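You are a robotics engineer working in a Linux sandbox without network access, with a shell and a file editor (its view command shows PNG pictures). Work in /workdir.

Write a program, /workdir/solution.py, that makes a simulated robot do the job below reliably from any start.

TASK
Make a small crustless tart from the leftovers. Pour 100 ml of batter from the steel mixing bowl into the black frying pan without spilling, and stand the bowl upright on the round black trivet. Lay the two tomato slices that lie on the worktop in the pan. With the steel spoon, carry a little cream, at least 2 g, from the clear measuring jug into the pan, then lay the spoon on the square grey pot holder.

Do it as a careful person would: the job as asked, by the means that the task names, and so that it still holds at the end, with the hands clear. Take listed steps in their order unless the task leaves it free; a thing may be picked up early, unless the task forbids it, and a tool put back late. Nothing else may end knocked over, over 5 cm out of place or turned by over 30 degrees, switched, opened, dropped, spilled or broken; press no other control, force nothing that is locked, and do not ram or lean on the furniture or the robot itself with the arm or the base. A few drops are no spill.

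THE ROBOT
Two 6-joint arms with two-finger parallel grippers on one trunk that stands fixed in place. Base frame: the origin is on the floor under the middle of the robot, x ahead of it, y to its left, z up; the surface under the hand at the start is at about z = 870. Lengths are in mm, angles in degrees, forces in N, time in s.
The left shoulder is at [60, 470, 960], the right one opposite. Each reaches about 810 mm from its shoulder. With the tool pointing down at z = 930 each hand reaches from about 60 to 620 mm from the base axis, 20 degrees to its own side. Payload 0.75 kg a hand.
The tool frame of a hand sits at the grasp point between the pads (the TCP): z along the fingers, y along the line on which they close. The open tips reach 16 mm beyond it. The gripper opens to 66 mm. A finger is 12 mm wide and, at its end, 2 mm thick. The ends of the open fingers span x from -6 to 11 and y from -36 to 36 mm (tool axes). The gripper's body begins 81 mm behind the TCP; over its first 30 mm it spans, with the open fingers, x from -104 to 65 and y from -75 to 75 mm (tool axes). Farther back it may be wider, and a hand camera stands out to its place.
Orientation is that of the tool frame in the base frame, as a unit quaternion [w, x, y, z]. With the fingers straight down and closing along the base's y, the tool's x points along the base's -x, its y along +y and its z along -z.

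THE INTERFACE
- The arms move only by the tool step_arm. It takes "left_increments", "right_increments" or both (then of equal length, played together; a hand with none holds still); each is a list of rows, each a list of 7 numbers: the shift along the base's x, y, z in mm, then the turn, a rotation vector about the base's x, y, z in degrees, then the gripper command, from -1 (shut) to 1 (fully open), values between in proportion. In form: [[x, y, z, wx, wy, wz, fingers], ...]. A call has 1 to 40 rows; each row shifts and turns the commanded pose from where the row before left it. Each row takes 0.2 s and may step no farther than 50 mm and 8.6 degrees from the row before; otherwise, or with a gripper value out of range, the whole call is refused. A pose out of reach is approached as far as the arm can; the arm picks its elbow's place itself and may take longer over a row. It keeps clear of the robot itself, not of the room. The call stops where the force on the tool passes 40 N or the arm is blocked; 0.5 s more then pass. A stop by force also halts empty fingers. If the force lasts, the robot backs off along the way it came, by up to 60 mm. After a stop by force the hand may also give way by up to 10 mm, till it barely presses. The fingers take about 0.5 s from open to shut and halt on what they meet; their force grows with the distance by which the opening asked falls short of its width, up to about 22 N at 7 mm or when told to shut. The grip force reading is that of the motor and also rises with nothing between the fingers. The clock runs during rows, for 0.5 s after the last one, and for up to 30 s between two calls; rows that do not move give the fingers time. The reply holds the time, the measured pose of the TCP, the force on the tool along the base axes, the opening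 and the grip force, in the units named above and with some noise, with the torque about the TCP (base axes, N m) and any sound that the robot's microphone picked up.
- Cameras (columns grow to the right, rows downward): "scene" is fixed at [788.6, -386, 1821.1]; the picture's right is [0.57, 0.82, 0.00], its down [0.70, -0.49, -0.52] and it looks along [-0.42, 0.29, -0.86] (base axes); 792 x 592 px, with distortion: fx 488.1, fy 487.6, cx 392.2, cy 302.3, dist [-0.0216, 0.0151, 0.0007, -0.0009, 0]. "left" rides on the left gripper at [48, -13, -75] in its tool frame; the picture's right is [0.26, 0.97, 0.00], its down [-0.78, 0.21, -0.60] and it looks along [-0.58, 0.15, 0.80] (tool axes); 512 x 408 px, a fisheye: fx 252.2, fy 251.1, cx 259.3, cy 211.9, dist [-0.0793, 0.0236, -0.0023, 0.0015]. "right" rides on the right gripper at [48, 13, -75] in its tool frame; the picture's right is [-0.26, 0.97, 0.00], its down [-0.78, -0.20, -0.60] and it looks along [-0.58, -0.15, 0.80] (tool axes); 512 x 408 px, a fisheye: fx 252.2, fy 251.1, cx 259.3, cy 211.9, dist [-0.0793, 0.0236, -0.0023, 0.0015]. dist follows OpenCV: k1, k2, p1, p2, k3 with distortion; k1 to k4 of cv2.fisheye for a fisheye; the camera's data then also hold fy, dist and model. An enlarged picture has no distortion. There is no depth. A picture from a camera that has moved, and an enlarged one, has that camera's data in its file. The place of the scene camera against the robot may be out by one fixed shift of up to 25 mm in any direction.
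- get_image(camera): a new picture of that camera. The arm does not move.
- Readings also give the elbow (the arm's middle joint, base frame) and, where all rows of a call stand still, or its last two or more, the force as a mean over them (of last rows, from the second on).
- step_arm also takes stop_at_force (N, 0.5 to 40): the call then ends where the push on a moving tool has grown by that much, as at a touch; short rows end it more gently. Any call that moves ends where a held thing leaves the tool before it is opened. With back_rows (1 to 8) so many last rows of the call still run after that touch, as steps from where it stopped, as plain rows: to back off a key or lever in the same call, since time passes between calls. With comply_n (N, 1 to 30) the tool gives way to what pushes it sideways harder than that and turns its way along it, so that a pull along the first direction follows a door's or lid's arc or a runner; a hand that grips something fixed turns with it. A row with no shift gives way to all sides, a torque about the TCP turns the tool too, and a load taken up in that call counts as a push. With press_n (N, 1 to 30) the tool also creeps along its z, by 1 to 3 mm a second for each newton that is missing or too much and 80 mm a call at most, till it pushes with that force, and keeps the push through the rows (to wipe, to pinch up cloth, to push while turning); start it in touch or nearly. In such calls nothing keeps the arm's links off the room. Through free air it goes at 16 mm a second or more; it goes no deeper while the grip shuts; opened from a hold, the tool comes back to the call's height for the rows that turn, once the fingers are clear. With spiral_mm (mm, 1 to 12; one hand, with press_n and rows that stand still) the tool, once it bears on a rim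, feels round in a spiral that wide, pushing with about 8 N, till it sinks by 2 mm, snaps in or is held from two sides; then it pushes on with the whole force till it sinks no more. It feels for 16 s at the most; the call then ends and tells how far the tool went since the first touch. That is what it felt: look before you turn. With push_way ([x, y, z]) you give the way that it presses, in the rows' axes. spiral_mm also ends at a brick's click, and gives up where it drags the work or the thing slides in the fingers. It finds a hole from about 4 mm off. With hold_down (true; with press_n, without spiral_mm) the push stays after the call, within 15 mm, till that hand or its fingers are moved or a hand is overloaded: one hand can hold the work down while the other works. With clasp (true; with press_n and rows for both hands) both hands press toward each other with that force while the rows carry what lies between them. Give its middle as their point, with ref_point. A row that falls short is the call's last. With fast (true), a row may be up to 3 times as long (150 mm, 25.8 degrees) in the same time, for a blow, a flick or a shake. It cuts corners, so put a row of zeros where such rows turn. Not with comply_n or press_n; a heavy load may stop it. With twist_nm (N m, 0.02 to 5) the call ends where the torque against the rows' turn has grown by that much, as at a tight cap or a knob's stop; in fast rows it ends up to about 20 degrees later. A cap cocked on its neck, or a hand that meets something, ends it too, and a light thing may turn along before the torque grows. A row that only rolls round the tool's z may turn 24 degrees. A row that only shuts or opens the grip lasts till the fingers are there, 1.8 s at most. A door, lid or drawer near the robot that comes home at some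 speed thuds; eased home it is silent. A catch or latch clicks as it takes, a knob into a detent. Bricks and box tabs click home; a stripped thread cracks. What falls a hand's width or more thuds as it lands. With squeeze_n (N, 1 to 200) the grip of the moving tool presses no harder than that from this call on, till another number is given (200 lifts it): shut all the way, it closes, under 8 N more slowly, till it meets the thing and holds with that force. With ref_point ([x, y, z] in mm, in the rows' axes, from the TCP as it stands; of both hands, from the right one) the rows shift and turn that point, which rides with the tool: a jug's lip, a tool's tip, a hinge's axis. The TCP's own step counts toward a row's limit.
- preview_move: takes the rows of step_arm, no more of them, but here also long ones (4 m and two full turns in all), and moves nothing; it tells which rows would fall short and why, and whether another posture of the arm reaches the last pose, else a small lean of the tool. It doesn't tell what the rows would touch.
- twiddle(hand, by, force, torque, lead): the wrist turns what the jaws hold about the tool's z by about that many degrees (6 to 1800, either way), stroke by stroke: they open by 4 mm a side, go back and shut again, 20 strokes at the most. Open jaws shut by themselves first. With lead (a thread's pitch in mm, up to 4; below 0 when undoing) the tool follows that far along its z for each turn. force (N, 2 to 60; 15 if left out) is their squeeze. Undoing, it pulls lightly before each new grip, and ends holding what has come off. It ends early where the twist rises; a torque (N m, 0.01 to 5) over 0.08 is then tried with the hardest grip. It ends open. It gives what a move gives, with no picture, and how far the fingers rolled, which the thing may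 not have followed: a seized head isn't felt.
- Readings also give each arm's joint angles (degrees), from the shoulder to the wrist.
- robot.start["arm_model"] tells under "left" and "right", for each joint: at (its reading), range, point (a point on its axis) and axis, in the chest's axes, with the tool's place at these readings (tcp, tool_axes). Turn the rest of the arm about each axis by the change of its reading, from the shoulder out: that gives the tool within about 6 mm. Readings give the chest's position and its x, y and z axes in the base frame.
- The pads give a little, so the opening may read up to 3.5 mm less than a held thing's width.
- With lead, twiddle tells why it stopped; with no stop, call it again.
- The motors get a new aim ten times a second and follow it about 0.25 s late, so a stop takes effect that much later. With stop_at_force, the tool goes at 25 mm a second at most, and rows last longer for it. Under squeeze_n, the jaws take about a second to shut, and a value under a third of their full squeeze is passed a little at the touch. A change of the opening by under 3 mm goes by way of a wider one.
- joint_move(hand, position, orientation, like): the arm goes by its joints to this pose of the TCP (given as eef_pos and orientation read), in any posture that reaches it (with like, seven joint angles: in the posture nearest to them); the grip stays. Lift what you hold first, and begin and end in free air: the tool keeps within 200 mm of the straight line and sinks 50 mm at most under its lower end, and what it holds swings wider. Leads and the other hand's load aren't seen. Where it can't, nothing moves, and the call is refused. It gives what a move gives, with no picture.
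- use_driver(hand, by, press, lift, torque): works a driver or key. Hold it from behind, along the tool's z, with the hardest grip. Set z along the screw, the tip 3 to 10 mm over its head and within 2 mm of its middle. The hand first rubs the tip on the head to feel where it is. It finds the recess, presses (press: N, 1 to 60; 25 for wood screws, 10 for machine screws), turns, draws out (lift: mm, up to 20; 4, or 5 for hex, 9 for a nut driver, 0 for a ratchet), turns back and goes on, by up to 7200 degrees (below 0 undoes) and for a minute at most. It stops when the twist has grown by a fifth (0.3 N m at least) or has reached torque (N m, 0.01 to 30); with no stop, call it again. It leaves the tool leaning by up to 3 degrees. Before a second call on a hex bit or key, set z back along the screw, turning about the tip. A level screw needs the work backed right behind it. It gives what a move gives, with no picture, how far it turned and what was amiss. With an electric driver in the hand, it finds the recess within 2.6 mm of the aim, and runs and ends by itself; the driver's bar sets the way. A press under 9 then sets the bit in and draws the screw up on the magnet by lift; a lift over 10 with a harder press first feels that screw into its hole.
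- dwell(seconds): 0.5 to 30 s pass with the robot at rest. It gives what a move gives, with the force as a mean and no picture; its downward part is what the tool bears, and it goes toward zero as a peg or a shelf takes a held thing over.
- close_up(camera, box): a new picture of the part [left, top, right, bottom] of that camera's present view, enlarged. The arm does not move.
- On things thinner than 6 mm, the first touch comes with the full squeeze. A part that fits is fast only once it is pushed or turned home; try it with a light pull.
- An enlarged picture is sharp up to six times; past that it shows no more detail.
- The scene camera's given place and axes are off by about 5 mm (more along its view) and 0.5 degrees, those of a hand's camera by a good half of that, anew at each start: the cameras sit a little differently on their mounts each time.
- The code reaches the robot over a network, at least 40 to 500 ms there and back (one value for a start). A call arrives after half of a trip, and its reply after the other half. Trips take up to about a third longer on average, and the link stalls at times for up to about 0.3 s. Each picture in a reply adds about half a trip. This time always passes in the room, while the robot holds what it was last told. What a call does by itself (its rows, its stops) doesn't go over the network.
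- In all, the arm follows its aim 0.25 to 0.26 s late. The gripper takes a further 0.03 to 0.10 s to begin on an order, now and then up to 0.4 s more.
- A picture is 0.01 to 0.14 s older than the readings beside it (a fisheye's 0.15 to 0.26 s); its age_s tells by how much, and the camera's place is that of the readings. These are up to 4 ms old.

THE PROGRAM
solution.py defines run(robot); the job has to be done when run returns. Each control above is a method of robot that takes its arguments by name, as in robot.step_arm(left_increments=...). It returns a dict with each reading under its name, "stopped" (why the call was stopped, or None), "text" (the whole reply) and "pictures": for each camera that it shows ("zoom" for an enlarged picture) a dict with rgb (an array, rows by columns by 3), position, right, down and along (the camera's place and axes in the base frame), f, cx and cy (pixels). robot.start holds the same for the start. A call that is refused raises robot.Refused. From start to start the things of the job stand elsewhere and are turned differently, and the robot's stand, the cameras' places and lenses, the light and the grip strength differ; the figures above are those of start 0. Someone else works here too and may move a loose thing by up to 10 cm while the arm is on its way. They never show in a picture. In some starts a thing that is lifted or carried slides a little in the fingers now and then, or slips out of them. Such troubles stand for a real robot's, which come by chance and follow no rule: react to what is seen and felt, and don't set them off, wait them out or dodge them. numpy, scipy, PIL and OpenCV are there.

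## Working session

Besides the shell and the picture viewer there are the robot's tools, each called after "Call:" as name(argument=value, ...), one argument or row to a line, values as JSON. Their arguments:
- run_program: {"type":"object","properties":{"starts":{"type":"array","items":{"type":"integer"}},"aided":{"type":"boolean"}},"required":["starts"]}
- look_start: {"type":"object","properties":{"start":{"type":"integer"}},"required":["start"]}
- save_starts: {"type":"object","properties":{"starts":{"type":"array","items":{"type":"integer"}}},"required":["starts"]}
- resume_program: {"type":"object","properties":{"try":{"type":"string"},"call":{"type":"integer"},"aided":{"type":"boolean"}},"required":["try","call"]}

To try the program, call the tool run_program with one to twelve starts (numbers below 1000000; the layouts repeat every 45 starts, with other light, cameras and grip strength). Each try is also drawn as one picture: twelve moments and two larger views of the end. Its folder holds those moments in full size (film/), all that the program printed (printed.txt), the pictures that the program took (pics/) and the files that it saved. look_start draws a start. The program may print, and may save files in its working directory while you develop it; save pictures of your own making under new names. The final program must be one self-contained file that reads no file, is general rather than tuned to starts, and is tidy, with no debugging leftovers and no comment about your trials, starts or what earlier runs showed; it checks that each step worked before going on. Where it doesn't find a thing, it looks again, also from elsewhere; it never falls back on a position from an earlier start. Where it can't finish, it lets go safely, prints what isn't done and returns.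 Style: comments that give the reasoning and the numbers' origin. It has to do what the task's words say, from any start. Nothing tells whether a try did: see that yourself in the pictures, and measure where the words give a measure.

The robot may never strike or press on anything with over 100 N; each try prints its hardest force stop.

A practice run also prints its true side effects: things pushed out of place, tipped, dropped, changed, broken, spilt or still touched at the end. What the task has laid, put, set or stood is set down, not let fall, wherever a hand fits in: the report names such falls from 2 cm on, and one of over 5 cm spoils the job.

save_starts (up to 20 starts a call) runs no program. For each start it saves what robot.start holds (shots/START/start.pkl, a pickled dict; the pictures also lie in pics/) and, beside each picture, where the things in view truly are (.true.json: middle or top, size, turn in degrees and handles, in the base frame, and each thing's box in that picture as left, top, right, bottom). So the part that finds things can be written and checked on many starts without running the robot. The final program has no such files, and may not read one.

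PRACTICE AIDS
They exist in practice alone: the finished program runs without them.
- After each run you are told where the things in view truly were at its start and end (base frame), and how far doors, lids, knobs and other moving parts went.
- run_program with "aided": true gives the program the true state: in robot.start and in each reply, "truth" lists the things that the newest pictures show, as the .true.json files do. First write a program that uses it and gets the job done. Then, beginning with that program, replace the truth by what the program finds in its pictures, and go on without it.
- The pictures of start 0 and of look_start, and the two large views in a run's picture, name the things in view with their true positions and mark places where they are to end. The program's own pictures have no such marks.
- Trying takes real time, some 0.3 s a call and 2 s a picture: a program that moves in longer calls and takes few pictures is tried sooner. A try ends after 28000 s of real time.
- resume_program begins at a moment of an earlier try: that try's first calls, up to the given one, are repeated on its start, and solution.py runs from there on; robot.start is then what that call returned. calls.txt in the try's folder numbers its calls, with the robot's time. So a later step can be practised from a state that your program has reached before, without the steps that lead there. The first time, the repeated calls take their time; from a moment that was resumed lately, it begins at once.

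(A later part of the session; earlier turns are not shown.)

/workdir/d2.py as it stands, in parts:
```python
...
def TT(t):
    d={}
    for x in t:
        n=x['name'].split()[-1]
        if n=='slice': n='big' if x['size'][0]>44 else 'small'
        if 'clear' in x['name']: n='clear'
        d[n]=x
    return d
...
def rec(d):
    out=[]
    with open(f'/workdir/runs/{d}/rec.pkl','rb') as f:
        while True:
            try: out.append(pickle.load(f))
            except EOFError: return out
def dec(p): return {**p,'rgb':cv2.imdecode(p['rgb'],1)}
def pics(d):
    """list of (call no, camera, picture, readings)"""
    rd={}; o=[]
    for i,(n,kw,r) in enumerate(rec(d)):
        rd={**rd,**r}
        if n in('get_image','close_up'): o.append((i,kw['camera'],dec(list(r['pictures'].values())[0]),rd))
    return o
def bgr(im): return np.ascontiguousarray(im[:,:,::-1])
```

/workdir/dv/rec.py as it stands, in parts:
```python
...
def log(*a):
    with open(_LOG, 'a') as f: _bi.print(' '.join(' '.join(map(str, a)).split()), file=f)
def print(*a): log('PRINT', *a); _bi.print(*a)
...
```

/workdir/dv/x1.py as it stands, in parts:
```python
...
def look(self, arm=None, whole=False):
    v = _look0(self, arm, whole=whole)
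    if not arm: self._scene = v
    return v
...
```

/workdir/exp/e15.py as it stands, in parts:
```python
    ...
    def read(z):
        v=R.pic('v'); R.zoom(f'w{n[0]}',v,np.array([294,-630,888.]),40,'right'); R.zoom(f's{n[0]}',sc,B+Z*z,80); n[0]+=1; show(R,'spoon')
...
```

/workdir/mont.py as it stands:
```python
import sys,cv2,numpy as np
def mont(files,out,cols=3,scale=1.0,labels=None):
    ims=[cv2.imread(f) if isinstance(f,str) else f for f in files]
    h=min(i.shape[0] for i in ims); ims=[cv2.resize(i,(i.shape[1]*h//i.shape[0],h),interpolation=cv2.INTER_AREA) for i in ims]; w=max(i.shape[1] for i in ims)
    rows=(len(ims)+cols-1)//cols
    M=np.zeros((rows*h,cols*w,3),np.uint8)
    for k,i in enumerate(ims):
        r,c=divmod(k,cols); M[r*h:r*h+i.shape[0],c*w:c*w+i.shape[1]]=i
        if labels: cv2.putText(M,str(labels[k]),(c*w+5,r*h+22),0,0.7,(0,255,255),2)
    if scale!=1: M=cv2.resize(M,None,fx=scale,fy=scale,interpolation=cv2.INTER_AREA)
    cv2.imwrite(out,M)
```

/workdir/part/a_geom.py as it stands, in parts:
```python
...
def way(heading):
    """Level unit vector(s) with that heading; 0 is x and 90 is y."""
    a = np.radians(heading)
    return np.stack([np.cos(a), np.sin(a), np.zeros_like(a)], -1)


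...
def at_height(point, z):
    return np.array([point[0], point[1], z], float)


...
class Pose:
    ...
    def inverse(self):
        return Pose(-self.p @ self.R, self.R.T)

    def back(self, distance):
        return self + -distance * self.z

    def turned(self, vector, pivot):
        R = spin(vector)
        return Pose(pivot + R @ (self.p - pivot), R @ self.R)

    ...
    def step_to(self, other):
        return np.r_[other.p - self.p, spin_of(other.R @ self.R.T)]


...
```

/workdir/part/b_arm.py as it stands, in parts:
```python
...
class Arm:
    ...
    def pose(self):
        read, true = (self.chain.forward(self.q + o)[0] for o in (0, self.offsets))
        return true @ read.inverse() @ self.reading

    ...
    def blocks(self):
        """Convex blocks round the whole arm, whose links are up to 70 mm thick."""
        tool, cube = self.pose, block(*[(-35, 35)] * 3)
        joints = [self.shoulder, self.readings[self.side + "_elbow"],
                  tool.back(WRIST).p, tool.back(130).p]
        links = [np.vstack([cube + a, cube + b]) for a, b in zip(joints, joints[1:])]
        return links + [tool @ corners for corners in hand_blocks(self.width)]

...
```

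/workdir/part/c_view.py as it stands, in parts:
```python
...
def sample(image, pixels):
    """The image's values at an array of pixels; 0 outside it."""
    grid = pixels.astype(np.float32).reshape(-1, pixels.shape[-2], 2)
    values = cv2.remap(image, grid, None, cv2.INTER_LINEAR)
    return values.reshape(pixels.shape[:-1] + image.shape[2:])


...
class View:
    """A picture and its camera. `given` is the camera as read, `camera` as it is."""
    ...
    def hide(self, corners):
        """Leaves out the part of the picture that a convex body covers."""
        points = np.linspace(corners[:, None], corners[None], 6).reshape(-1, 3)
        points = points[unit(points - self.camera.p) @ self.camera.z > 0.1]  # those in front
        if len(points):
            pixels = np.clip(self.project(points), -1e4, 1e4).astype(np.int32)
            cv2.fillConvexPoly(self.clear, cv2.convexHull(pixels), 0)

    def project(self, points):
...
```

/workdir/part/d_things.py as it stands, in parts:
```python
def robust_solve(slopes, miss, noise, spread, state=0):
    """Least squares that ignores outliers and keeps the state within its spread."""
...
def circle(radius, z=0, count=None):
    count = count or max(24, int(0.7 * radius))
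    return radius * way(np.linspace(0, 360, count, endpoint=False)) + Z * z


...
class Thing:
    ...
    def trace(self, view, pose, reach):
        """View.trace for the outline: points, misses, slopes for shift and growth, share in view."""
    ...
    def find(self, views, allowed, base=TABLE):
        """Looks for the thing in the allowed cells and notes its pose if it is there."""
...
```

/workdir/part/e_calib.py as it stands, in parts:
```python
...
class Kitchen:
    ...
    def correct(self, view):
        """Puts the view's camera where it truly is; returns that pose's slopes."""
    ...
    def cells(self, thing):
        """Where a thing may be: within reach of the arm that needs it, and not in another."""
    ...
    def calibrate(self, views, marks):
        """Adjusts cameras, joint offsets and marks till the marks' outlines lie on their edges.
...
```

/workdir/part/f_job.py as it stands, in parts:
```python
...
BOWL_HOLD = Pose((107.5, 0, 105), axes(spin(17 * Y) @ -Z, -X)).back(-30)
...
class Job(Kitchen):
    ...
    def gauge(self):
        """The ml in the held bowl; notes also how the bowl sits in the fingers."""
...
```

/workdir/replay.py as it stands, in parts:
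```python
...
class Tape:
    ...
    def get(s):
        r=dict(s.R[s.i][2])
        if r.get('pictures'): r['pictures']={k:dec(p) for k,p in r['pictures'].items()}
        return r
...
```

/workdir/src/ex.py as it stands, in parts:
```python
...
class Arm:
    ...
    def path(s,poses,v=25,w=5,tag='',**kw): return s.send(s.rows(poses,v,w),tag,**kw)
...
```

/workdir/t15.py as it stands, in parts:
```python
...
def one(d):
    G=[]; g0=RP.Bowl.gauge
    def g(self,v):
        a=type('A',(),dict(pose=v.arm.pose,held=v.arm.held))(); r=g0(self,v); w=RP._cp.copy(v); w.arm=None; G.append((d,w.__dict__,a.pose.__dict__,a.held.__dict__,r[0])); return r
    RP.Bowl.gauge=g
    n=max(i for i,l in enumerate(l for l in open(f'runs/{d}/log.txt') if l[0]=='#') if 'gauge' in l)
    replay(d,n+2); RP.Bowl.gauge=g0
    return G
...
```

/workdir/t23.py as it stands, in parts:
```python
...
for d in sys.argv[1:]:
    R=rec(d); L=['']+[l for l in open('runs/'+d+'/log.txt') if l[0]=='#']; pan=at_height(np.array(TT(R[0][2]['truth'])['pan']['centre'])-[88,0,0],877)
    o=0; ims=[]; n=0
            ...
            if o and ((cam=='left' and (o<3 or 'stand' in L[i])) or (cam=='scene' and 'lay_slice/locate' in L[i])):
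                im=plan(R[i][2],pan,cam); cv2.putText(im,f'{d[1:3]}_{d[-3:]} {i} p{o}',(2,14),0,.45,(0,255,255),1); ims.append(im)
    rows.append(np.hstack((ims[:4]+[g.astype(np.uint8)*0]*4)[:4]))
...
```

View /workdir/v/a.png

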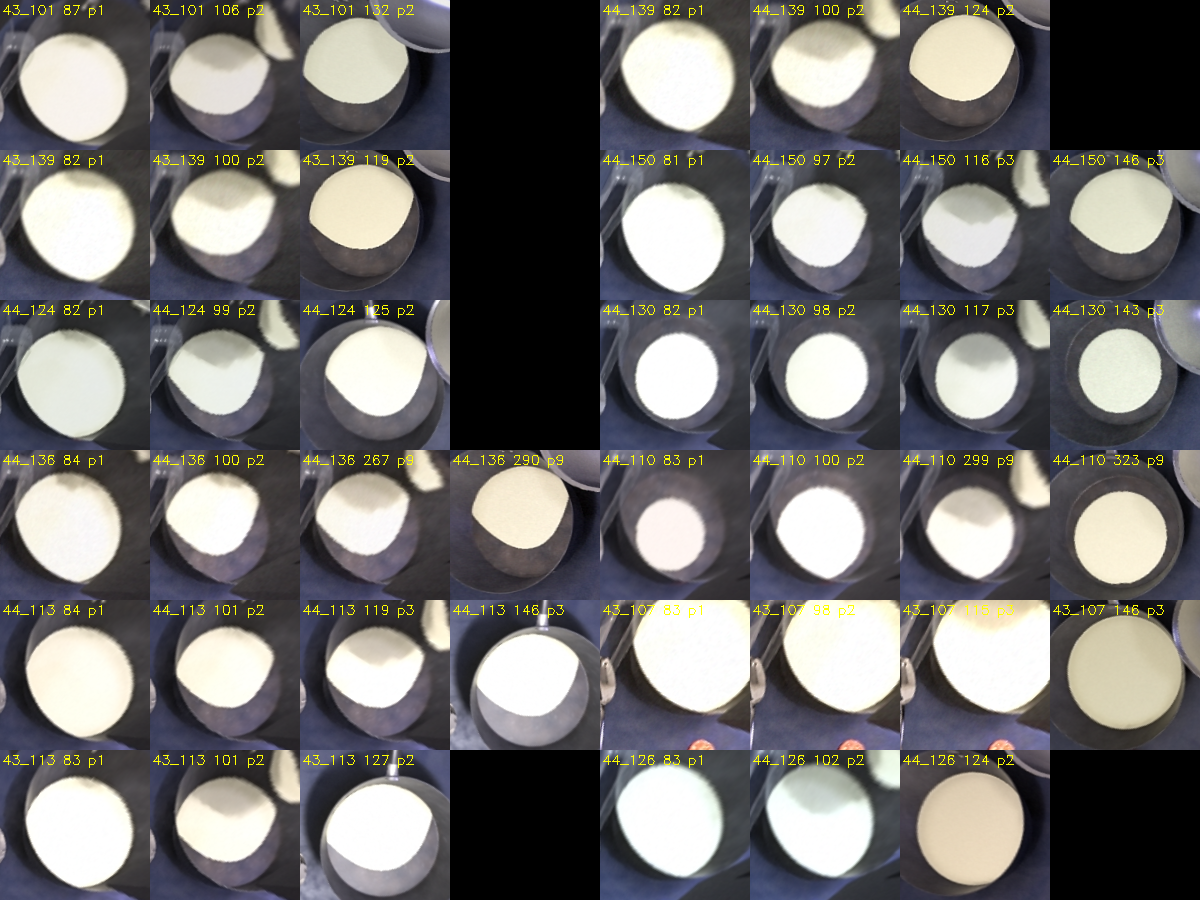

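```bash
cd /workdir; cat > t24.py <<'E'
from d2 import *
import re
g=np.moveaxis(np.mgrid[150:-150:-1.5,150:-150:-1.5,0:1],0,-1)[:,:,0].astype(float)
def plan(r,pan,cam):
    p=dec(r['pictures'][cam]); v=View(p); return bgr(sample(p['rgb'],v.project(g+pan)))
rows=[]
for d in sys.argv[1:]:
    R=rec(d); L=['']+[l for l in open('runs/'+d+'/log.txt') if l[0]=='#']; pan=at_height(np.array(TT(R[0][2]['truth'])['pan']['centre'])-[88,0,0],877)
    o=0; ims=[]; n=0
    for i in range(1,len(L)):
        if 'carry_cream/tip' in L[i]: o=1
        for cam in R[i][2].get('pictures') or {}:
            if o and cam=='scene':
                im=plan(R[i][2],pan,cam); cv2.putText(im,f'{d[1:3]}_{d[-3:]} {i}',(2,14),0,.45,(0,255,255),1); ims.append(im)
                T=TT(R[i][2]['truth']); 
                if len(ims)<7: print(d,i,[T[k]['centre'] for k in ('big','small','pan') if k in T])
    rows.append(np.hstack((ims[:6]+[g.astype(np.uint8)*0]*6)[:6]))
cv2.imwrite('v/a.png',np.vstack(rows))
E
python t24.py 044_start126 044_start138; grep -n -A14 '^#330 ' runs/044_start126/log.txt | cut -c1-200; grep -v '^#' runs/044_start126/log.txt | grep -i 'print\|moved' | head -12; cat runs/044_start138/printed.txt | head -20
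```

```text
044_start126 300 [[532.0, -46.0, 878.0], [676.0, -31.0, 913.0]]
044_start126 317 [[532.0, -46.0, 878.0], [586.0, -73.0, 878.0], [676.0, -31.0, 913.0]]
044_start126 332 [[532.0, -46.0, 878.0], [586.0, -73.0, 878.0], [676.0, -31.0, 913.0]]
044_start126 354 [[700.0, 385.0, 874.0], [37.0, -261.0, 3.0], [676.0, -31.0, 913.0]]
044_start126 358 [[700.0, 385.0, 874.0], [37.0, -261.0, 3.0], [676.0, -31.0, 913.0]]
044_start126 367 [[700.0, 385.0, 874.0], [37.0, -261.0, 3.0], [676.0, -31.0, 913.0]]
044_start138 295 [[588.0, -72.0, 878.0], [532.0, -42.0, 878.0], [677.0, -30.0, 913.0]]
044_start138 312 [[588.0, -72.0, 878.0], [532.0, -42.0, 878.0], [677.0, -30.0, 913.0]]
044_start138 327 [[588.0, -72.0, 878.0], [532.0, -42.0, 878.0], [677.0, -30.0, 913.0]]
044_start138 360 [[588.0, -72.0, 878.0], [532.0, -42.0, 878.0], [677.0, -30.0, 913.0]]
044_start138 382 [[588.0, -72.0, 878.0], [532.0, -42.0, 878.0], [677.0, -30.0, 913.0]]
044_start138 405 [[588.0, -72.0, 878.0], [532.0, -42.0, 878.0], [677.0, -30.0, 913.0]]
396:#330 t469.5 carry_cream/scoop/scoop/wait [3]
397-#331 t carry_cream/scoop/check_cream/_zoom ['scene', [348, 262, 434, 348]] [('6.82 times; it has an f, cx and cy of its own', '')]
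398-#332 t carry_cream/scoop/look/look ['scene']
399-HELD spoon err[-3.6 -9.6 -3.9] yaw 88/86.0 tilt 49/46 HELD jug err[ 6.6 -9. -4. ] yaw -160/-177.0 tilt 47/47
400-#333 t471.1 carry_cream/scoop/look/look/wait [0.5]
401-#334 t carry_cream/scoop/look/look ['left']
402-#335 t473.6 carry_cream r8 [ 534.2 -239.7 1084.8] lag -4,-2,16 F 14,2,1 w1.6
403-PRINT Trouble: the controller broke the call off; the robot may have moved.
404-#336 t479.8 <genexpr>/recover/grip l1 [557.2 285.5 999.9] lag 1,5,-3 F -12,7,-6 w6.2 [('heard', 'thud')]
405-#337 t482.2 <genexpr>/recover/put_back/untip l9 [ 561.1 285.1 1000.2] lag -3,5,-4 F 11,-6,8 w6.2 [('heard', 'thud, thud')]
406-#338 t483.6 <genexpr>/recover/put_back/carry/settle l4 [ 559.2 287.7 1001.3] lag 1,6,13 F -6,1,-12 w6.2
407-#339 t484.6 <genexpr>/recover/put_back/carry/settle l2 [ 564.8 292.8 1006. ] lag -3,8,23 F 23,-12,-5 w6.2
408-#340 t485.6 <genexpr>/recover/put_back/carry/settle l2 [ 561.7 294.4 1015.1] lag -5,8,23 F 22,-12,-5 w6.2
409-#341 t490.5 <genexpr>/recover/put_back/carry l21 [ 484.3 251. 1037.4] lag 0,7,1 F -19,19,-14 w6.2
410-#342 t491.3 <genexpr>/recover/put_back/carry/touch_down/settle l1 [ 484.4 250. 1036.8] lag 0,8,-4 F -5,5,-3 w6.2
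PRINT Poured 100 ml of batter.
MOVED bowl [729.0, -301.0, 1013.0] [744.0, -296.0, 940.0] -96.0 0
MOVED small [580.0, -81.0, 946.0] [587.0, -73.0, 878.0] 6.0 0
MOVED big [526.0, -51.0, 947.0] [532.0, -46.0, 878.0] -175.0 0
PRINT Trouble: the controller broke the call off; the robot may have moved.
MOVED big [532.0, -46.0, 878.0] [700.0, 385.0, 874.0] -142.0 176
MOVED small [586.0, -73.0, 878.0] [37.0, -261.0, 3.0] 161.0 0
MOVED jug [529.0, 169.0, 951.0] [538.0, 212.0, 942.0] -95.0 0
PRINT Trouble: the left arm was stopped in row 6 (left hand): the force on the tool passed its limit at 40 N (the readings are from after the stop); the commanded pose is now the measured one.
MOVED jug [495.0, 148.0, 970.0] [533.0, 220.0, 942.0] -110.0 0
PRINT Trouble: the frying pan can't be found.
PRINT Trouble: the frying pan can't be found.
Poured 101 ml of batter.
Trouble: an opening of 0.0 mm is no hold on the spoon.
Trouble: an opening of 0.0 mm is no hold on the spoon.
Trouble: an opening of 0.0 mm is no hold on the spoon.
Trouble: an opening of 0.0 mm is no hold on the spoon.
Trouble: an opening of 0.0 mm is no hold on the spoon.
Trouble: an opening of 0.0 mm is no hold on the spoon.
Trouble: an opening of 0.0 mm is no hold on the spoon.
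Trouble: an opening of 0.0 mm is no hold on the spoon.
The tart is made.
```

View /workdir/v/a.png

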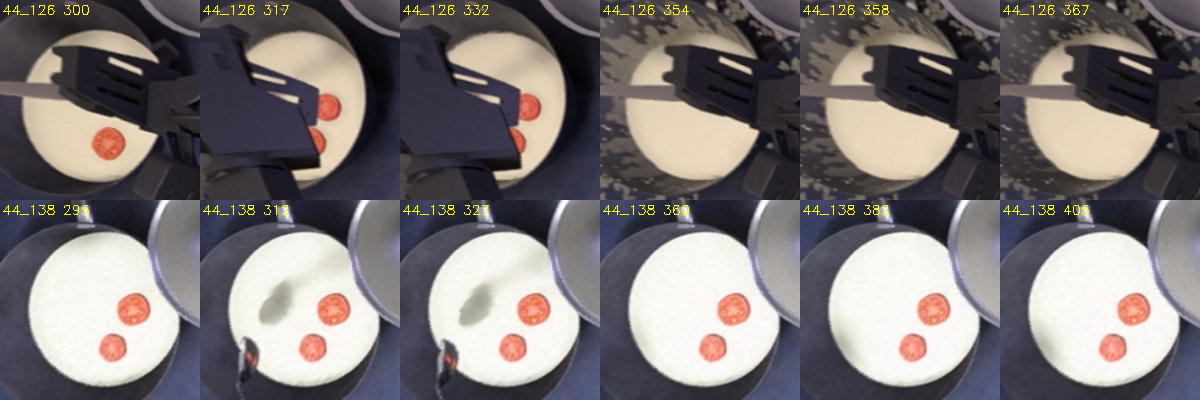

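```bash
cd /workdir; for d in runs/04[34]_*; do echo -n "${d:6} "; grep -E 'GAUGE|POUR' $d/log.txt | head -7 | sed -E 's/ err.*//; s/GAUGE//; s/POUR aim [0-9.]+ got/ >/; s/slip\[ *[-0-9.]+ +[-0-9.]+ +/[/' | tr '\n' ' '; echo; done; cat t11.py | head -40
```

```text
43_start101  152.4 [-1.7 0.8 -0.1 1.8]  > 57.6  73.8 [-1.5 0.9 -0.5 1.7]  > 59.6  52.9 [-1.1 1.4 -0.6 1.9] 
43_start104  154.0 [-0.8 -0. -0.7 1.3]  > 58.0  106.5 [-1.4 2.5 0.1 1. ]  > 61.6  36.8 [-1. 2.5 -0.3 1.3] 
43_start107  152.1 [-1.8 0.5 -0.1 0.7]  > 57.4  73.5 [-1.8 0.1 -0.5 0.7]  > 59.4  57.0 [-2.2 0.1 -0.3 0.7]  > 59.8  50.5 [-1.9 0.1 -0.4 0.6] 
43_start110  153.4 [-2.9 0. -0. -0.3]  > 57.3  111.6 [-3.5 2. -3.1 -4.4]  > 61.3  39.2 [-3.2 2.6 -3.8 -5.4] 
43_start113  154.5 [-3.3 0.7 0. 1.2]  > 57.5  81.4 [-3.4 1.4 -0.4 0.7]  > 59.9  53.2 [-2.9 1.9 -0.6 0.9] 
43_start118  None [-0. -0. 0. 0.]  None [-0. -0. -0. 0.]  153.6 [-3.1 0.8 0.5 0.6]  > 57.8  96.8 [-3.2 2.4 -1.9 -2.5]  > 61.2  42.8 [-3.3 2.4 -2.4 -3.6] 
43_start122  None [-0. 0. -0. -0.]  None [-0. 0. 0. -0.]  None [-0. 0. -0. 0.]  None [-0. 0. 0. 0.]  None [-0. -0. -0. -0.]  None [-0. -0. -0. 0.]  None [-0. 0. -0. -0.] 
43_start125  153.0 [-2.9 0.7 0. -0.3]  > 57.7  94.2 [-3.4 2.3 -3.1 -4.8]  > 60.7  43.9 [-3.6 2.3 -3.3 -5.1] 
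43_start129  None [-0. -0. 0. 0.]  150.4 [-4.2 0.7 1.9 0.1]  > 58.0  69.5 [-4.1 1. 1.7 -0.1]  > 60.4  44.5 [-4. 0.7 1.7 -0.1] 
43_start133  154.9 [-4. 1.7 0.4 -0.1]  > 57.5  105.4 [-4.4 3.9 -2.5 -5.1]  > 60.9  42.3 [-4.8 4.2 -2.6 -5.3] 
43_start136  153.5 [-2.3 -0.8 0.4 -2.3]  > 57.2  96.4 [-3. -0.3 -0.4 -3.1]  > 60.6  55.6 [-2.5 0.8 -0.7 -3.1] 
43_start139  153.5 [-2.5 0.4 2.4 -1.1]  > 57.6  73.8 [-3.5 3.8 2.4 -2.3]  > 59.8  52.6 [-3.7 3.9 2.3 -2.5] 
44_start110  153.1 [-2.7 0.3 -0.2 -0.5]  > 57.6  100.8 [-3. 1.9 -2.3 -3.2]  > 59.1  62.0 [-3.5 6. -0.7 -2.9]  > 56.2  62.7 [-3.5 6.3 -1. -3.6] 
44_start113  157.4 [-2.5 0.6 -0.1 1.1]  > 57.4  82.2 [-2.5 1.4 -0.5 0.8]  > 59.2  60.6 [-2.5 2. -0.6 1. ]  > 59.0  55.4 [-2.9 2. -0.3 1.3] 
44_start122  157.3 [-3.1 -0.5 -0.6 -2.6]  > 57.4  86.2 [-3.6 3.3 0.2 -2.7]  > 59.0  60.5 [-3.6 5.1 0.8 -2.5]  > 58.0  62.0 [-3.3 5.6 0.5 -2.7] 
44_start124  155.6 [-3.6 0.2 1.3 1.8]  > 57.5  98.9 [-4.5 1.9 2.1 0.4]  > 59.2  57.7 [-4.3 2.2 1.9 0.7] 
44_start125  152.2 [-2.4 0.8 0. -0. ]  > 57.5  99.9 [-2.9 2.3 -3.4 -5.1]  > 59.3  56.5 [-2.8 2.4 -3.7 -5.2]  > 59.8  49.7 [-2.9 2.4 -3.7 -5.5] 
44_start126  151.7 [-2.6 0.8 2.2 -0.4]  > 57.4  73.5 [-2.7 0.7 2. -0.7]  > 59.8  51.5 [-2.5 0.9 1.9 -0.4] 
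44_start130  157.3 [-1.2 -0.2 1.6 -1.5]  > 57.3  89.5 [-1.6 -0.1 1.3 -1.7]  > 59.1  70.2 [-1.2 0.7 1.1 -1.7]  > 59.4  58.1 [-1.3 0.8 1. -1.7] 
44_start136  153.6 [-2. -0.6 0.3 -2.3]  > 57.7  88.9 [-2.3 0.1 -0.8 -3.3]  > 59.6  64.1 [-2.1 1. -0.9 -3. ]  > 59.6  57.5 [-2.3 1.4 -0.9 -3.3] 
44_start138  155.8 [-2.2 1.1 -0.2 2.3]  > 57.5  71.3 [-2.7 1. 0.3 1.1]  > 59.2  54.5 [-2.7 0.9 0.4 1.2] 
44_start139  152.9 [-3.3 2.3 2.5 -1.5]  > 57.5  78.8 [-3.4 2.1 2.2 -1.7]  > 59.7  53.4 [-3.7 2.2 2.2 -1.9] 
44_start149  152.6 [-2. 0.6 -0.7 0.5]  > 57.2  93.9 [-1.4 1.4 -0.3 0. ]  > 59.4  58.1 [-0.1 3.5 0.5 0.1]  > 58.0  58.5 [-0.2 3.5 0.4 -0.1] 
44_start150  155.2 [-4. 0.3 0.9 -2.1]  > 57.3  85.5 [-4.4 0.8 -0.3 -3.3]  > 59.3  58.6 [-4.1 1.4 -0.5 -3.6]  > 59.3  54.0 [-4.4 1.6 -0.5 -3.8] 
from t10 import *
FINGER[:]=[0,0,-300]
def gauge(view, pose, free=False):
    tool = view.arm.pose
    rays = circle(1, count=80); arc = way(np.r_[np.linspace(-42,28,70), np.linspace(195,240,10)]); arc2=way(np.linspace(-25,28,80))
    def pool_of(now,middle):
        rise = -(rays @ now.R[2]) / now.R[2, 2]
        middle=np.asarray(middle)[...,None,None]
        return now@(middle / (1 - POOL_FLARE * rise)[:, None] * (rays + np.outer(rise, Z)) + Z * (POOL_HEIGHT + (middle - POOL_RADIUS) / POOL_FLARE))
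    def outlines(state):
        now = pose.turned(tool.R @ state[3:6], tool.p) + tool.R @ state[:3]
        return now, np.array([pool_of(now,60+state[6]), now@(110.4 * arc + Z * 104.6), now@((102.8+state[7]) * arc2 + Z * (102.1+state[8]))])
    state, spread = np.zeros(9), np.array([1, 2, 6, 4, 4, 6, 20]+[2 if free else 1e-4]*2)
    g=np.mgrid[-20:21:2,-20:21:2,46:72:1.].reshape(3,-1).T; c0=pose@[0,0,16]
    P=c0+(g*[1,1,0])[:,None]+g[:,2,None,None]*rays[::3]; sc=view.support(P,np.cross(Z,rays[::3])).mean(1); b=g[sc.argmax()]
    seen=c0+b*[1,1,0]+b[2]*rays@pose.R.T*[1,1,0]
    for i,reach in enumerate((14,14,10,8,5,3,3,3)):
        now, lines = outlines(state)
        moves = np.stack([outlines(state + 0.1 * e)[1] - lines for e in np.eye(9)], -1) / 0.1
        slopes, misses = [], []
        for n,(line, move, out) in enumerate(zip(lines, moves, (rays,arc,arc2))):
            if n==0 and i<2:
                found, miss, gain = view.trace(seen, out @ now.R.T, None, 4); miss=miss+(gain*(seen-line)[found]).sum(1)
            else: found, miss, gain = view.trace(line, out @ now.R.T, None, reach if n else min(reach,5))
            slopes.append(np.einsum("ni,nij->nj", gain, move[found]))
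            misses.append(miss)
        state += robust_solve(np.vstack(slopes), np.concatenate(misses), reach / 4, spread, state)
    return outlines(state)[0], 60 + state[6], np.r_[state,b,sc.max()], [((np.abs(m) < 1.2).sum(),np.median(abs(m))) for m in misses], lines.reshape(-1, 3)
if __name__=='__main__':
 for free in (True,False):
  ims=[]
  for k in range(1,8):
    v,a,j=oldview(f'009_start30/r{k}'); l=np.radians(17); z=-Z*np.cos(l)-X*np.sin(l); g=Pose(Z*105+X*104+z*30,axes(z,-X))
    p,ml,st,on,P=gauge(v,a.pose@g.inverse(),free=free)
    if k==1: r0=ml
    print(k,round(ml,2),round(np.pi*(r0**3-ml**3)/3210,1),st,np.array(on).ravel()[::2],'tilt',np.degrees(p.z[:2]),p@[0,0,52.5]-j['truth']['bowl']['centre']); ims.append(dots(v,P[::2]))
 mont(ims[:6],'v/a.png',3)
```

```bash
cd /workdir; cat replay.py; cat > d3.py <<'E'
from d2 import *
import re
class Run:
    """views of a recorded try with its calibration"""
    def __init__(s,d):
        s.d=d; s.R=rec(d); s.txt=open(f'runs/{d}/log.txt').read(); s.L=['']+[l for l in s.txt.split('\n') if l[:1]=='#']
        class Rb: start=s.R[0][2]
        s.J=J=Job(Rb); f=f'runs/{d}/cal.pkl'
        if not os.path.exists(f):
            n=[i for i,l in enumerate(s.L) if 'survey' in l and s.R[i][0]=='get_image']; V=[s.view(i,False) for i in n]
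            marks=[t for t in J.round_things if t.find(V[-1:],J.cells(t))]; J.calibrate(V,marks)
            pickle.dump((J.scene_error,[(a.offsets,a.mount) for a in J.arms]),open(f,'wb'))
        J.scene_error,o=pickle.load(open(f,'rb'))
        for a,x in zip(J.arms,o): a.offsets,a.mount=x
    def at(s,i):
        for k in range(i+1): s.J.readings.update(s.R[k][2])
    def pic(s,i): return dec(list(s.R[i][2]['pictures'].values())[0])
    def view(s,i,whole=True):
        s.at(i); J=s.J; cam=s.R[i][1]['camera']; arm=getattr(J,cam,None); p=s.pic(i); v=View(p,arm); J.correct(v); v.rgb=p['rgb']
        for o in J.arms:
            for c in o.blocks() if o is not arm else []: v.hide(c)
        if whole: v.clear=v.whole
        return v
    def truth(s,i): return TT(s.R[i][2].get('truth') or [])
    def calls(s,pat): return [i for i,l in enumerate(s.L) if re.search(pat,l) and i<len(s.R)]
def dots(v,P,col=(0,255,0),im=None):
    im=bgr(v.rgb) if im is None else im
    for u in v.project(np.asarray(P,float)).reshape(-1,2):
        if np.abs(u).max()<3000: cv2.circle(im,tuple(np.round(u).astype(int)),1,col,-1)
    return im
if __name__=='__main__':
    for d in sys.argv[1:]: Run(d.split('/')[-1])
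E
export OMP_NUM_THREADS=1; time ( python d3.py runs/043_* & python d3.py runs/044_* ; wait )
cat > t25.py <<'E'
from d3 import *
ims=[]
for d in ('044_start124','044_start126','043_start107'):
    r=Run(d)
    for i in r.calls('pour_portion/locate/look.*(scene|left)')[2:4]:
        v=r.view(i); B=r.J.right.pose@BOWL_HOLD.inverse(); ims.append(cv2.resize(dots(v,B@r.J.bowl.outline),(512,400)))
cv2.imwrite('v/a.png',np.vstack([np.hstack(ims[0::2]),np.hstack(ims[1::2])]))
E
python t25.py
```

```text
# python replay.py RUN  : re-runs the current parts on the recorded replies; log in /tmp/replay.txt
from d2 import *
exec(compile(open('/workdir/dv/rec.py').read(),'rec.py','exec'))
class End(BaseException): pass
class Tape:
    class Refused(Exception): pass
    def __init__(s,d,upto=None): s.R=rec(d)[:upto]; s.i=0; s.start=s.get()
    def get(s):
        r=dict(s.R[s.i][2])
        if r.get('pictures'): r['pictures']={k:dec(p) for k,p in r['pictures'].items()}
        return r
    def __getattr__(s,name):
        def call(**kw):
            s.i+=1
            if s.i>=len(s.R) or s.R[s.i][0]!=name: raise End(s.i)
            return s.get()
        return call
def replay(d,upto=None):
    global _LOG; _LOG='/tmp/replay.txt'; open(_LOG,'w'); _T.clear()
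    try: run(Tape(d,upto),False)
    except End as e: log('END',e)
    return _J
if __name__=='__main__': replay(sys.argv[1])
real	0m19.972s
user	0m36.271s
sys	0m2.201s
```

View /workdir/v/a.png

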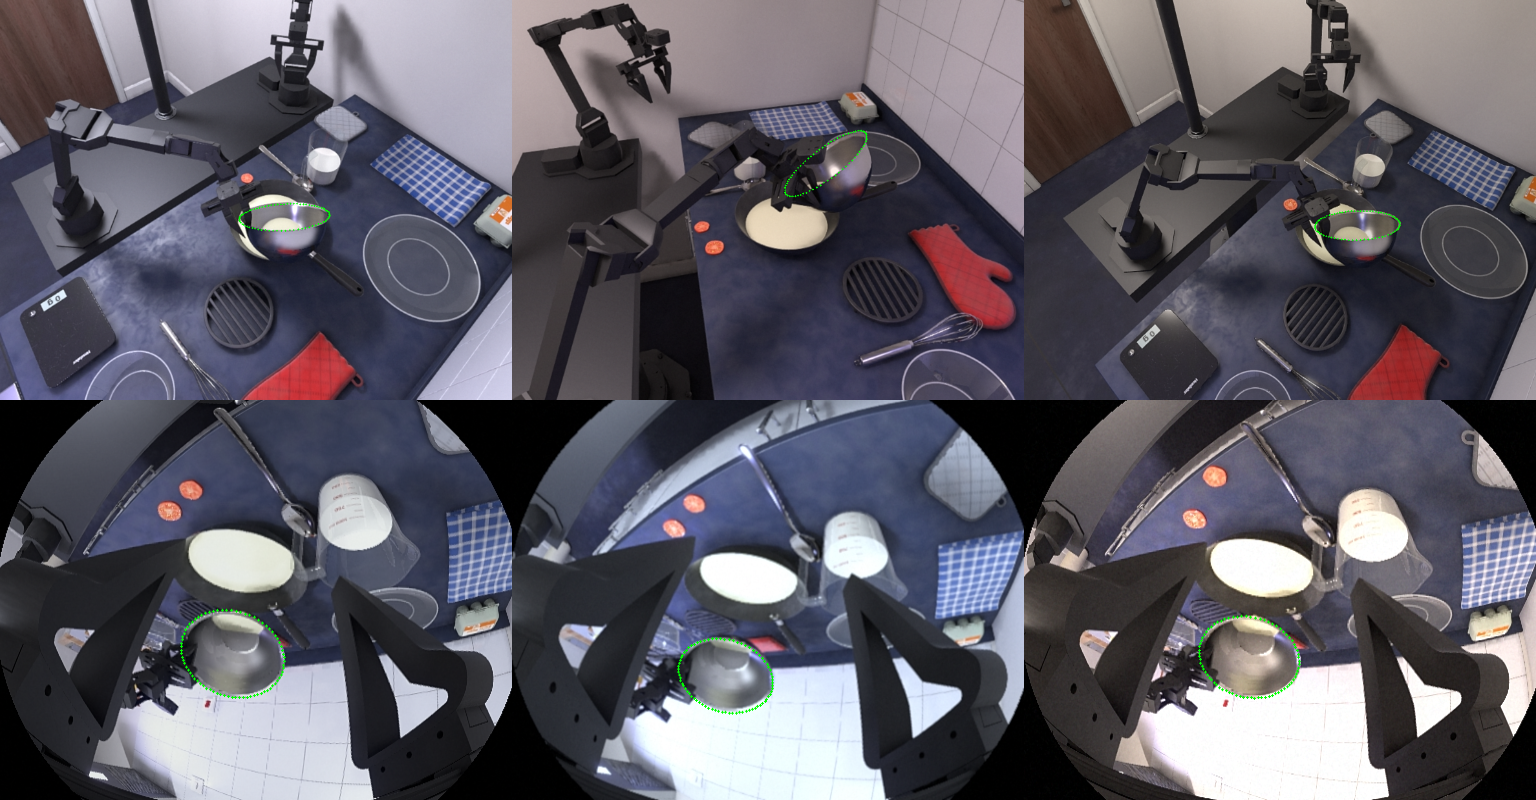

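```bash
cd /workdir; export OMP_NUM_THREADS=1; ls runs/009_start30 runs/008_start30 runs/007_start30 2>/dev/null | tr '\n' ' '; cat > t26.py <<'E'
from d3 import *
def seat(self, view, pose, outer_h, inner_h, spread):
    tool=view.arm.pose
    outer,inner=way(outer_h),way(inner_h)
    rim=np.vstack([self.radius*outer+Z*self.height, self.FLANGE[0]*inner+Z*self.FLANGE[1]]); out=np.vstack([outer,inner])@pose.R.T
    def slipped(state): return pose.turned(tool.R @ state[3:6], tool.back(30).p) + tool.R @ state[:3]
    state=np.zeros(6)
    for reach in (10,8,5,3,3):
        line=slipped(state)@rim
        moves=np.stack([slipped(state+0.1*e)@rim-line for e in np.eye(6)],-1)/0.1
        found,miss,gain=view.trace(line,out,None,reach)
        state+=robust_solve(np.einsum('ni,nij->nj',gain,moves[found]),miss,reach/4,spread,state)
    return slipped(state),(np.abs(miss)<1.2).mean(),slipped(state)@rim
ims=[];E=[]
for d in sorted(glob.glob('runs/04[34]_*')):
    if d.endswith('3_start122'): continue
    r=Run(d[5:]); J=r.J; a=J.right; a.hold=BOWL_HOLD; n=0; o=[]
    for i in r.calls('gauge/look/look .*right')[:5]:
        v=r.view(i)
        if n: p1,q,P=seat(J.bowl,v,a.held,np.r_[np.linspace(-42,28,70),np.linspace(195,240,20)],np.linspace(-25,28,60),np.array([.5,.5,1.5,3,3,4]))
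        vol,p=J.bowl.gauge(v)
        if vol is None: continue
        h=p.inverse()@a.pose
        if n:
            e=h.step_to(p1.inverse()@a.pose); E.append(e); o.append(f'{a.hold.step_to(h)[3]:.1f}/{e[3]:+.1f}({q:.2f})')
            if len(ims)<3 and n==1: ims.append(dots(v,P,im=dots(v,p@J.bowl.outline,(0,0,255))))
        a.hold=h; n+=1
        if n>2: break
    print(d[5:],*o)
print(np.mean(E,0),np.std(E,0)); cv2.imwrite('v/a.png',np.hstack(ims))
E
python t26.py
```

```text
runs/007_start30: calls.txt film film.png l0.json l0.png l20.json l20.png l35.json l35.png l45.json l45.png l50.json l50.png l53.json l53.png l56.json l56.png l59.json l59.png l62.json l62.png log.txt pics printed.txt r1.json r1.png r3.json r3.png s0.json s0.png s1.json s1.png s2.json s2.png s3.json s3.png s4.json s4.png solution.py w0.json w0.png w0t.json w0t.png w0tz.json w0tz.png w0v.json w0v.png w1.json w1.png w1t.json w1t.png w1tz.json w1tz.png w1v.json w1v.png  runs/008_start30: calls.txt film film.png l0.json l0.png l20.json l20.png l35.json l35.png l45.json l45.png l50.json l50.png l53.json l53.png l56.json l56.png l59.json l59.png l62.json l62.png log.txt pics printed.txt r1.json r1.png r3.json r3.png s0.json s0.png s1.json s1.png s2.json s2.png s3.json s3.png s4.json s4.png solution.py w0.json w0.png w0t.json w0t.png w0tz.json w0tz.png w0v.json w0v.png w1.json w1.png w1t.json w1t.png w1tz.json w1tz.png w1v.json w1v.png  runs/009_start30: calls.txt film film.png h1.json h1.png h2.json h2.png h3.json h3.png h4.json h4.png h5.json h5.png h6.json h6.png h7.json h7.png log.txt p1.json p1.png p2.json p2.png p3.json p3.png p4.json p4.png p5.json p5.png p6.json p6.png p7.json p7.png pics printed.txt r1.json r1.png r2.json r2.png r3.json r3.png r4.json r4.png r5.json r5.png r6.json r6.png r7.json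 r7.png s0.json s0.png solution.py w0.json w0.png w0s.json w0s.png w0v.json w0v.png w1.json w1.png w1s.json w1s.png w1v.json w1v.png w2.json w2.png w2s.json w2s.png w2v.json w2v.png w3.json w3.png w3s.json w3s.png w3v.json w3v.png w4.json w4.png w4s.json w4s.png w4v.json w4v.png w5.json w5.png w5s.json w5s.png w5v.json w5v.png w6.json w6.png w6s.json w6s.png w6v.json w6v.png w7.json w7.png w7s.json w7s.png w7v.json w7v.png 043_start101
043_start104
043_start107
043_start110
043_start113
043_start118
043_start125
043_start129
043_start133
043_start136
043_start139
044_start110 1.6/-1.3(0.90) 4.1/-0.6(0.89)
044_start113 0.8/+0.2(0.83) 0.6/-0.7(0.83)
044_start122 3.7/-0.5(0.94) 2.0/-0.7(0.92)
044_start124 1.4/-0.3(0.87) 0.3/-0.7(0.83)
044_start125 1.6/+4.9(0.62) 0.0/+0.2(0.85)
044_start126 -0.2/-0.5(0.85) 0.2/-0.6(0.84)
044_start130 0.1/+0.1(0.83) 0.9/-0.8(0.85)
044_start136 0.7/+0.3(0.93) 0.8/-1.1(0.89)
044_start138 -0.2/-0.6(0.90) -0.1/-0.5(0.86)
044_start139 -0.2/+0.4(0.83) 0.1/-0.2(0.85)
044_start149 0.8/+0.1(0.88) 2.0/-0.2(0.84)
044_start150 0.5/-0.1(0.91) 0.6/-0.6(0.89)
[ 0.3 -0.1  0.2 -0.2 -0.6  0.3] [0.7 0.5 0.3 1.1 1.2 0.9]
```

View /workdir/v/a.png

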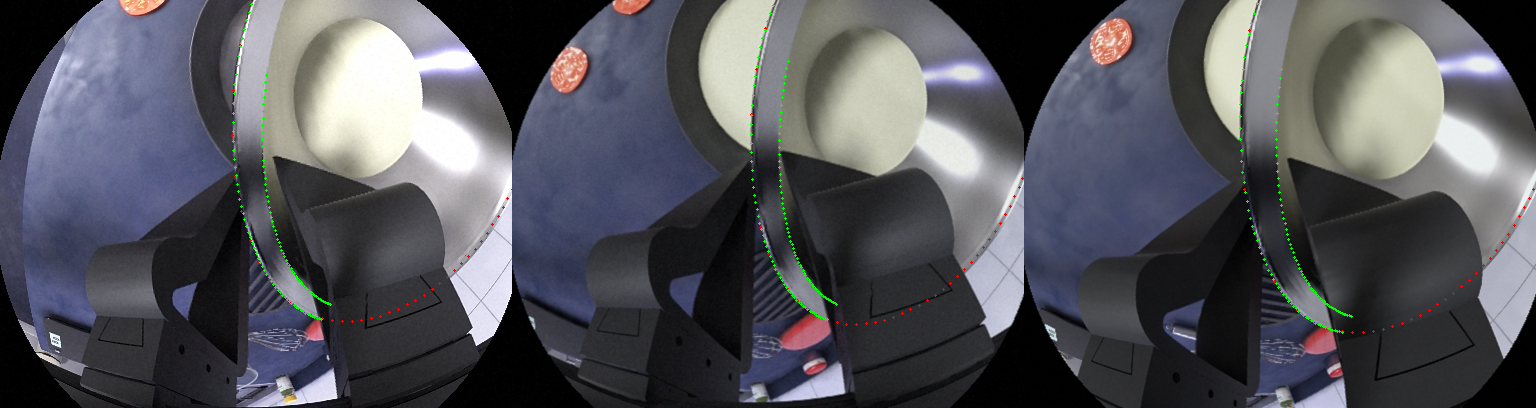

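```bash
cd /workdir; export OMP_NUM_THREADS=1; sed -i 's/np.linspace(195,240,20)/np.linspace(92,150,40)/; s/gauge\/look\/look .\*right/gauge\/look.*right/' t26.py; python t26.py; python - <<'E'
import cv2,numpy as np
a=cv2.imread('v/a.png'); b=np.hstack([cv2.resize(cv2.imread(f'runs/009_start30/h{k}.png'),(512,408)) for k in (1,2,3)]); cv2.imwrite('v/a.png',np.vstack([a,b]))
E
```

```text
043_start101 0.1/-0.4(0.84) 0.5/-1.7(0.83)
043_start104 2.6/-0.2(0.82) 0.0/+0.0(0.81)
043_start107 -0.3/-0.1(0.77) -0.0/-0.1(0.80)
043_start110 2.0/+2.0(0.62) 0.7/-1.0(0.92)
043_start113 0.7/-0.4(0.77) 0.5/-0.8(0.76)
043_start118 0.0/-1.2(0.84) -0.2/-1.1(0.88)
043_start125 1.7/+3.7(0.55) -0.1/-0.5(0.91)
043_start129 -0.1/-0.6(0.84) 0.3/-0.2(0.86)
043_start133 2.2/+1.5(0.71) 0.3/-0.5(0.80)
043_start136 0.4/+0.1(0.90) 1.2/-0.9(0.88)
043_start139 3.4/-0.5(0.83) 0.1/-0.3(0.82)
044_start110 1.6/-1.4(0.91) 4.1/-0.7(0.85)
044_start113 0.8/-0.4(0.80) 0.6/-1.3(0.79)
044_start122 3.7/-0.8(0.91) 2.0/-1.3(0.87)
044_start124 1.4/-0.7(0.86) 0.3/-1.3(0.81)
044_start125 1.6/+4.2(0.62) 0.0/-0.3(0.87)
044_start126 -0.2/-0.4(0.82) 0.2/-0.5(0.77)
044_start130 0.1/-0.2(0.80) 0.9/-1.1(0.86)
044_start136 0.7/-0.1(0.91) 0.8/-0.7(0.87)
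044_start138 -0.2/-0.5(0.88) -0.1/-0.4(0.85)
044_start139 -0.2/-0.2(0.83) 0.1/-0.4(0.79)
044_start149 0.8/+0.0(0.84) 2.0/+0.2(0.83)
044_start150 0.5/-0.3(0.94) 0.6/-0.9(0.87)
[ 0.5 -0.2  0.4 -0.3 -0.8  0.6] [0.5 0.5 0.5 1.1 0.6 1.3]
```

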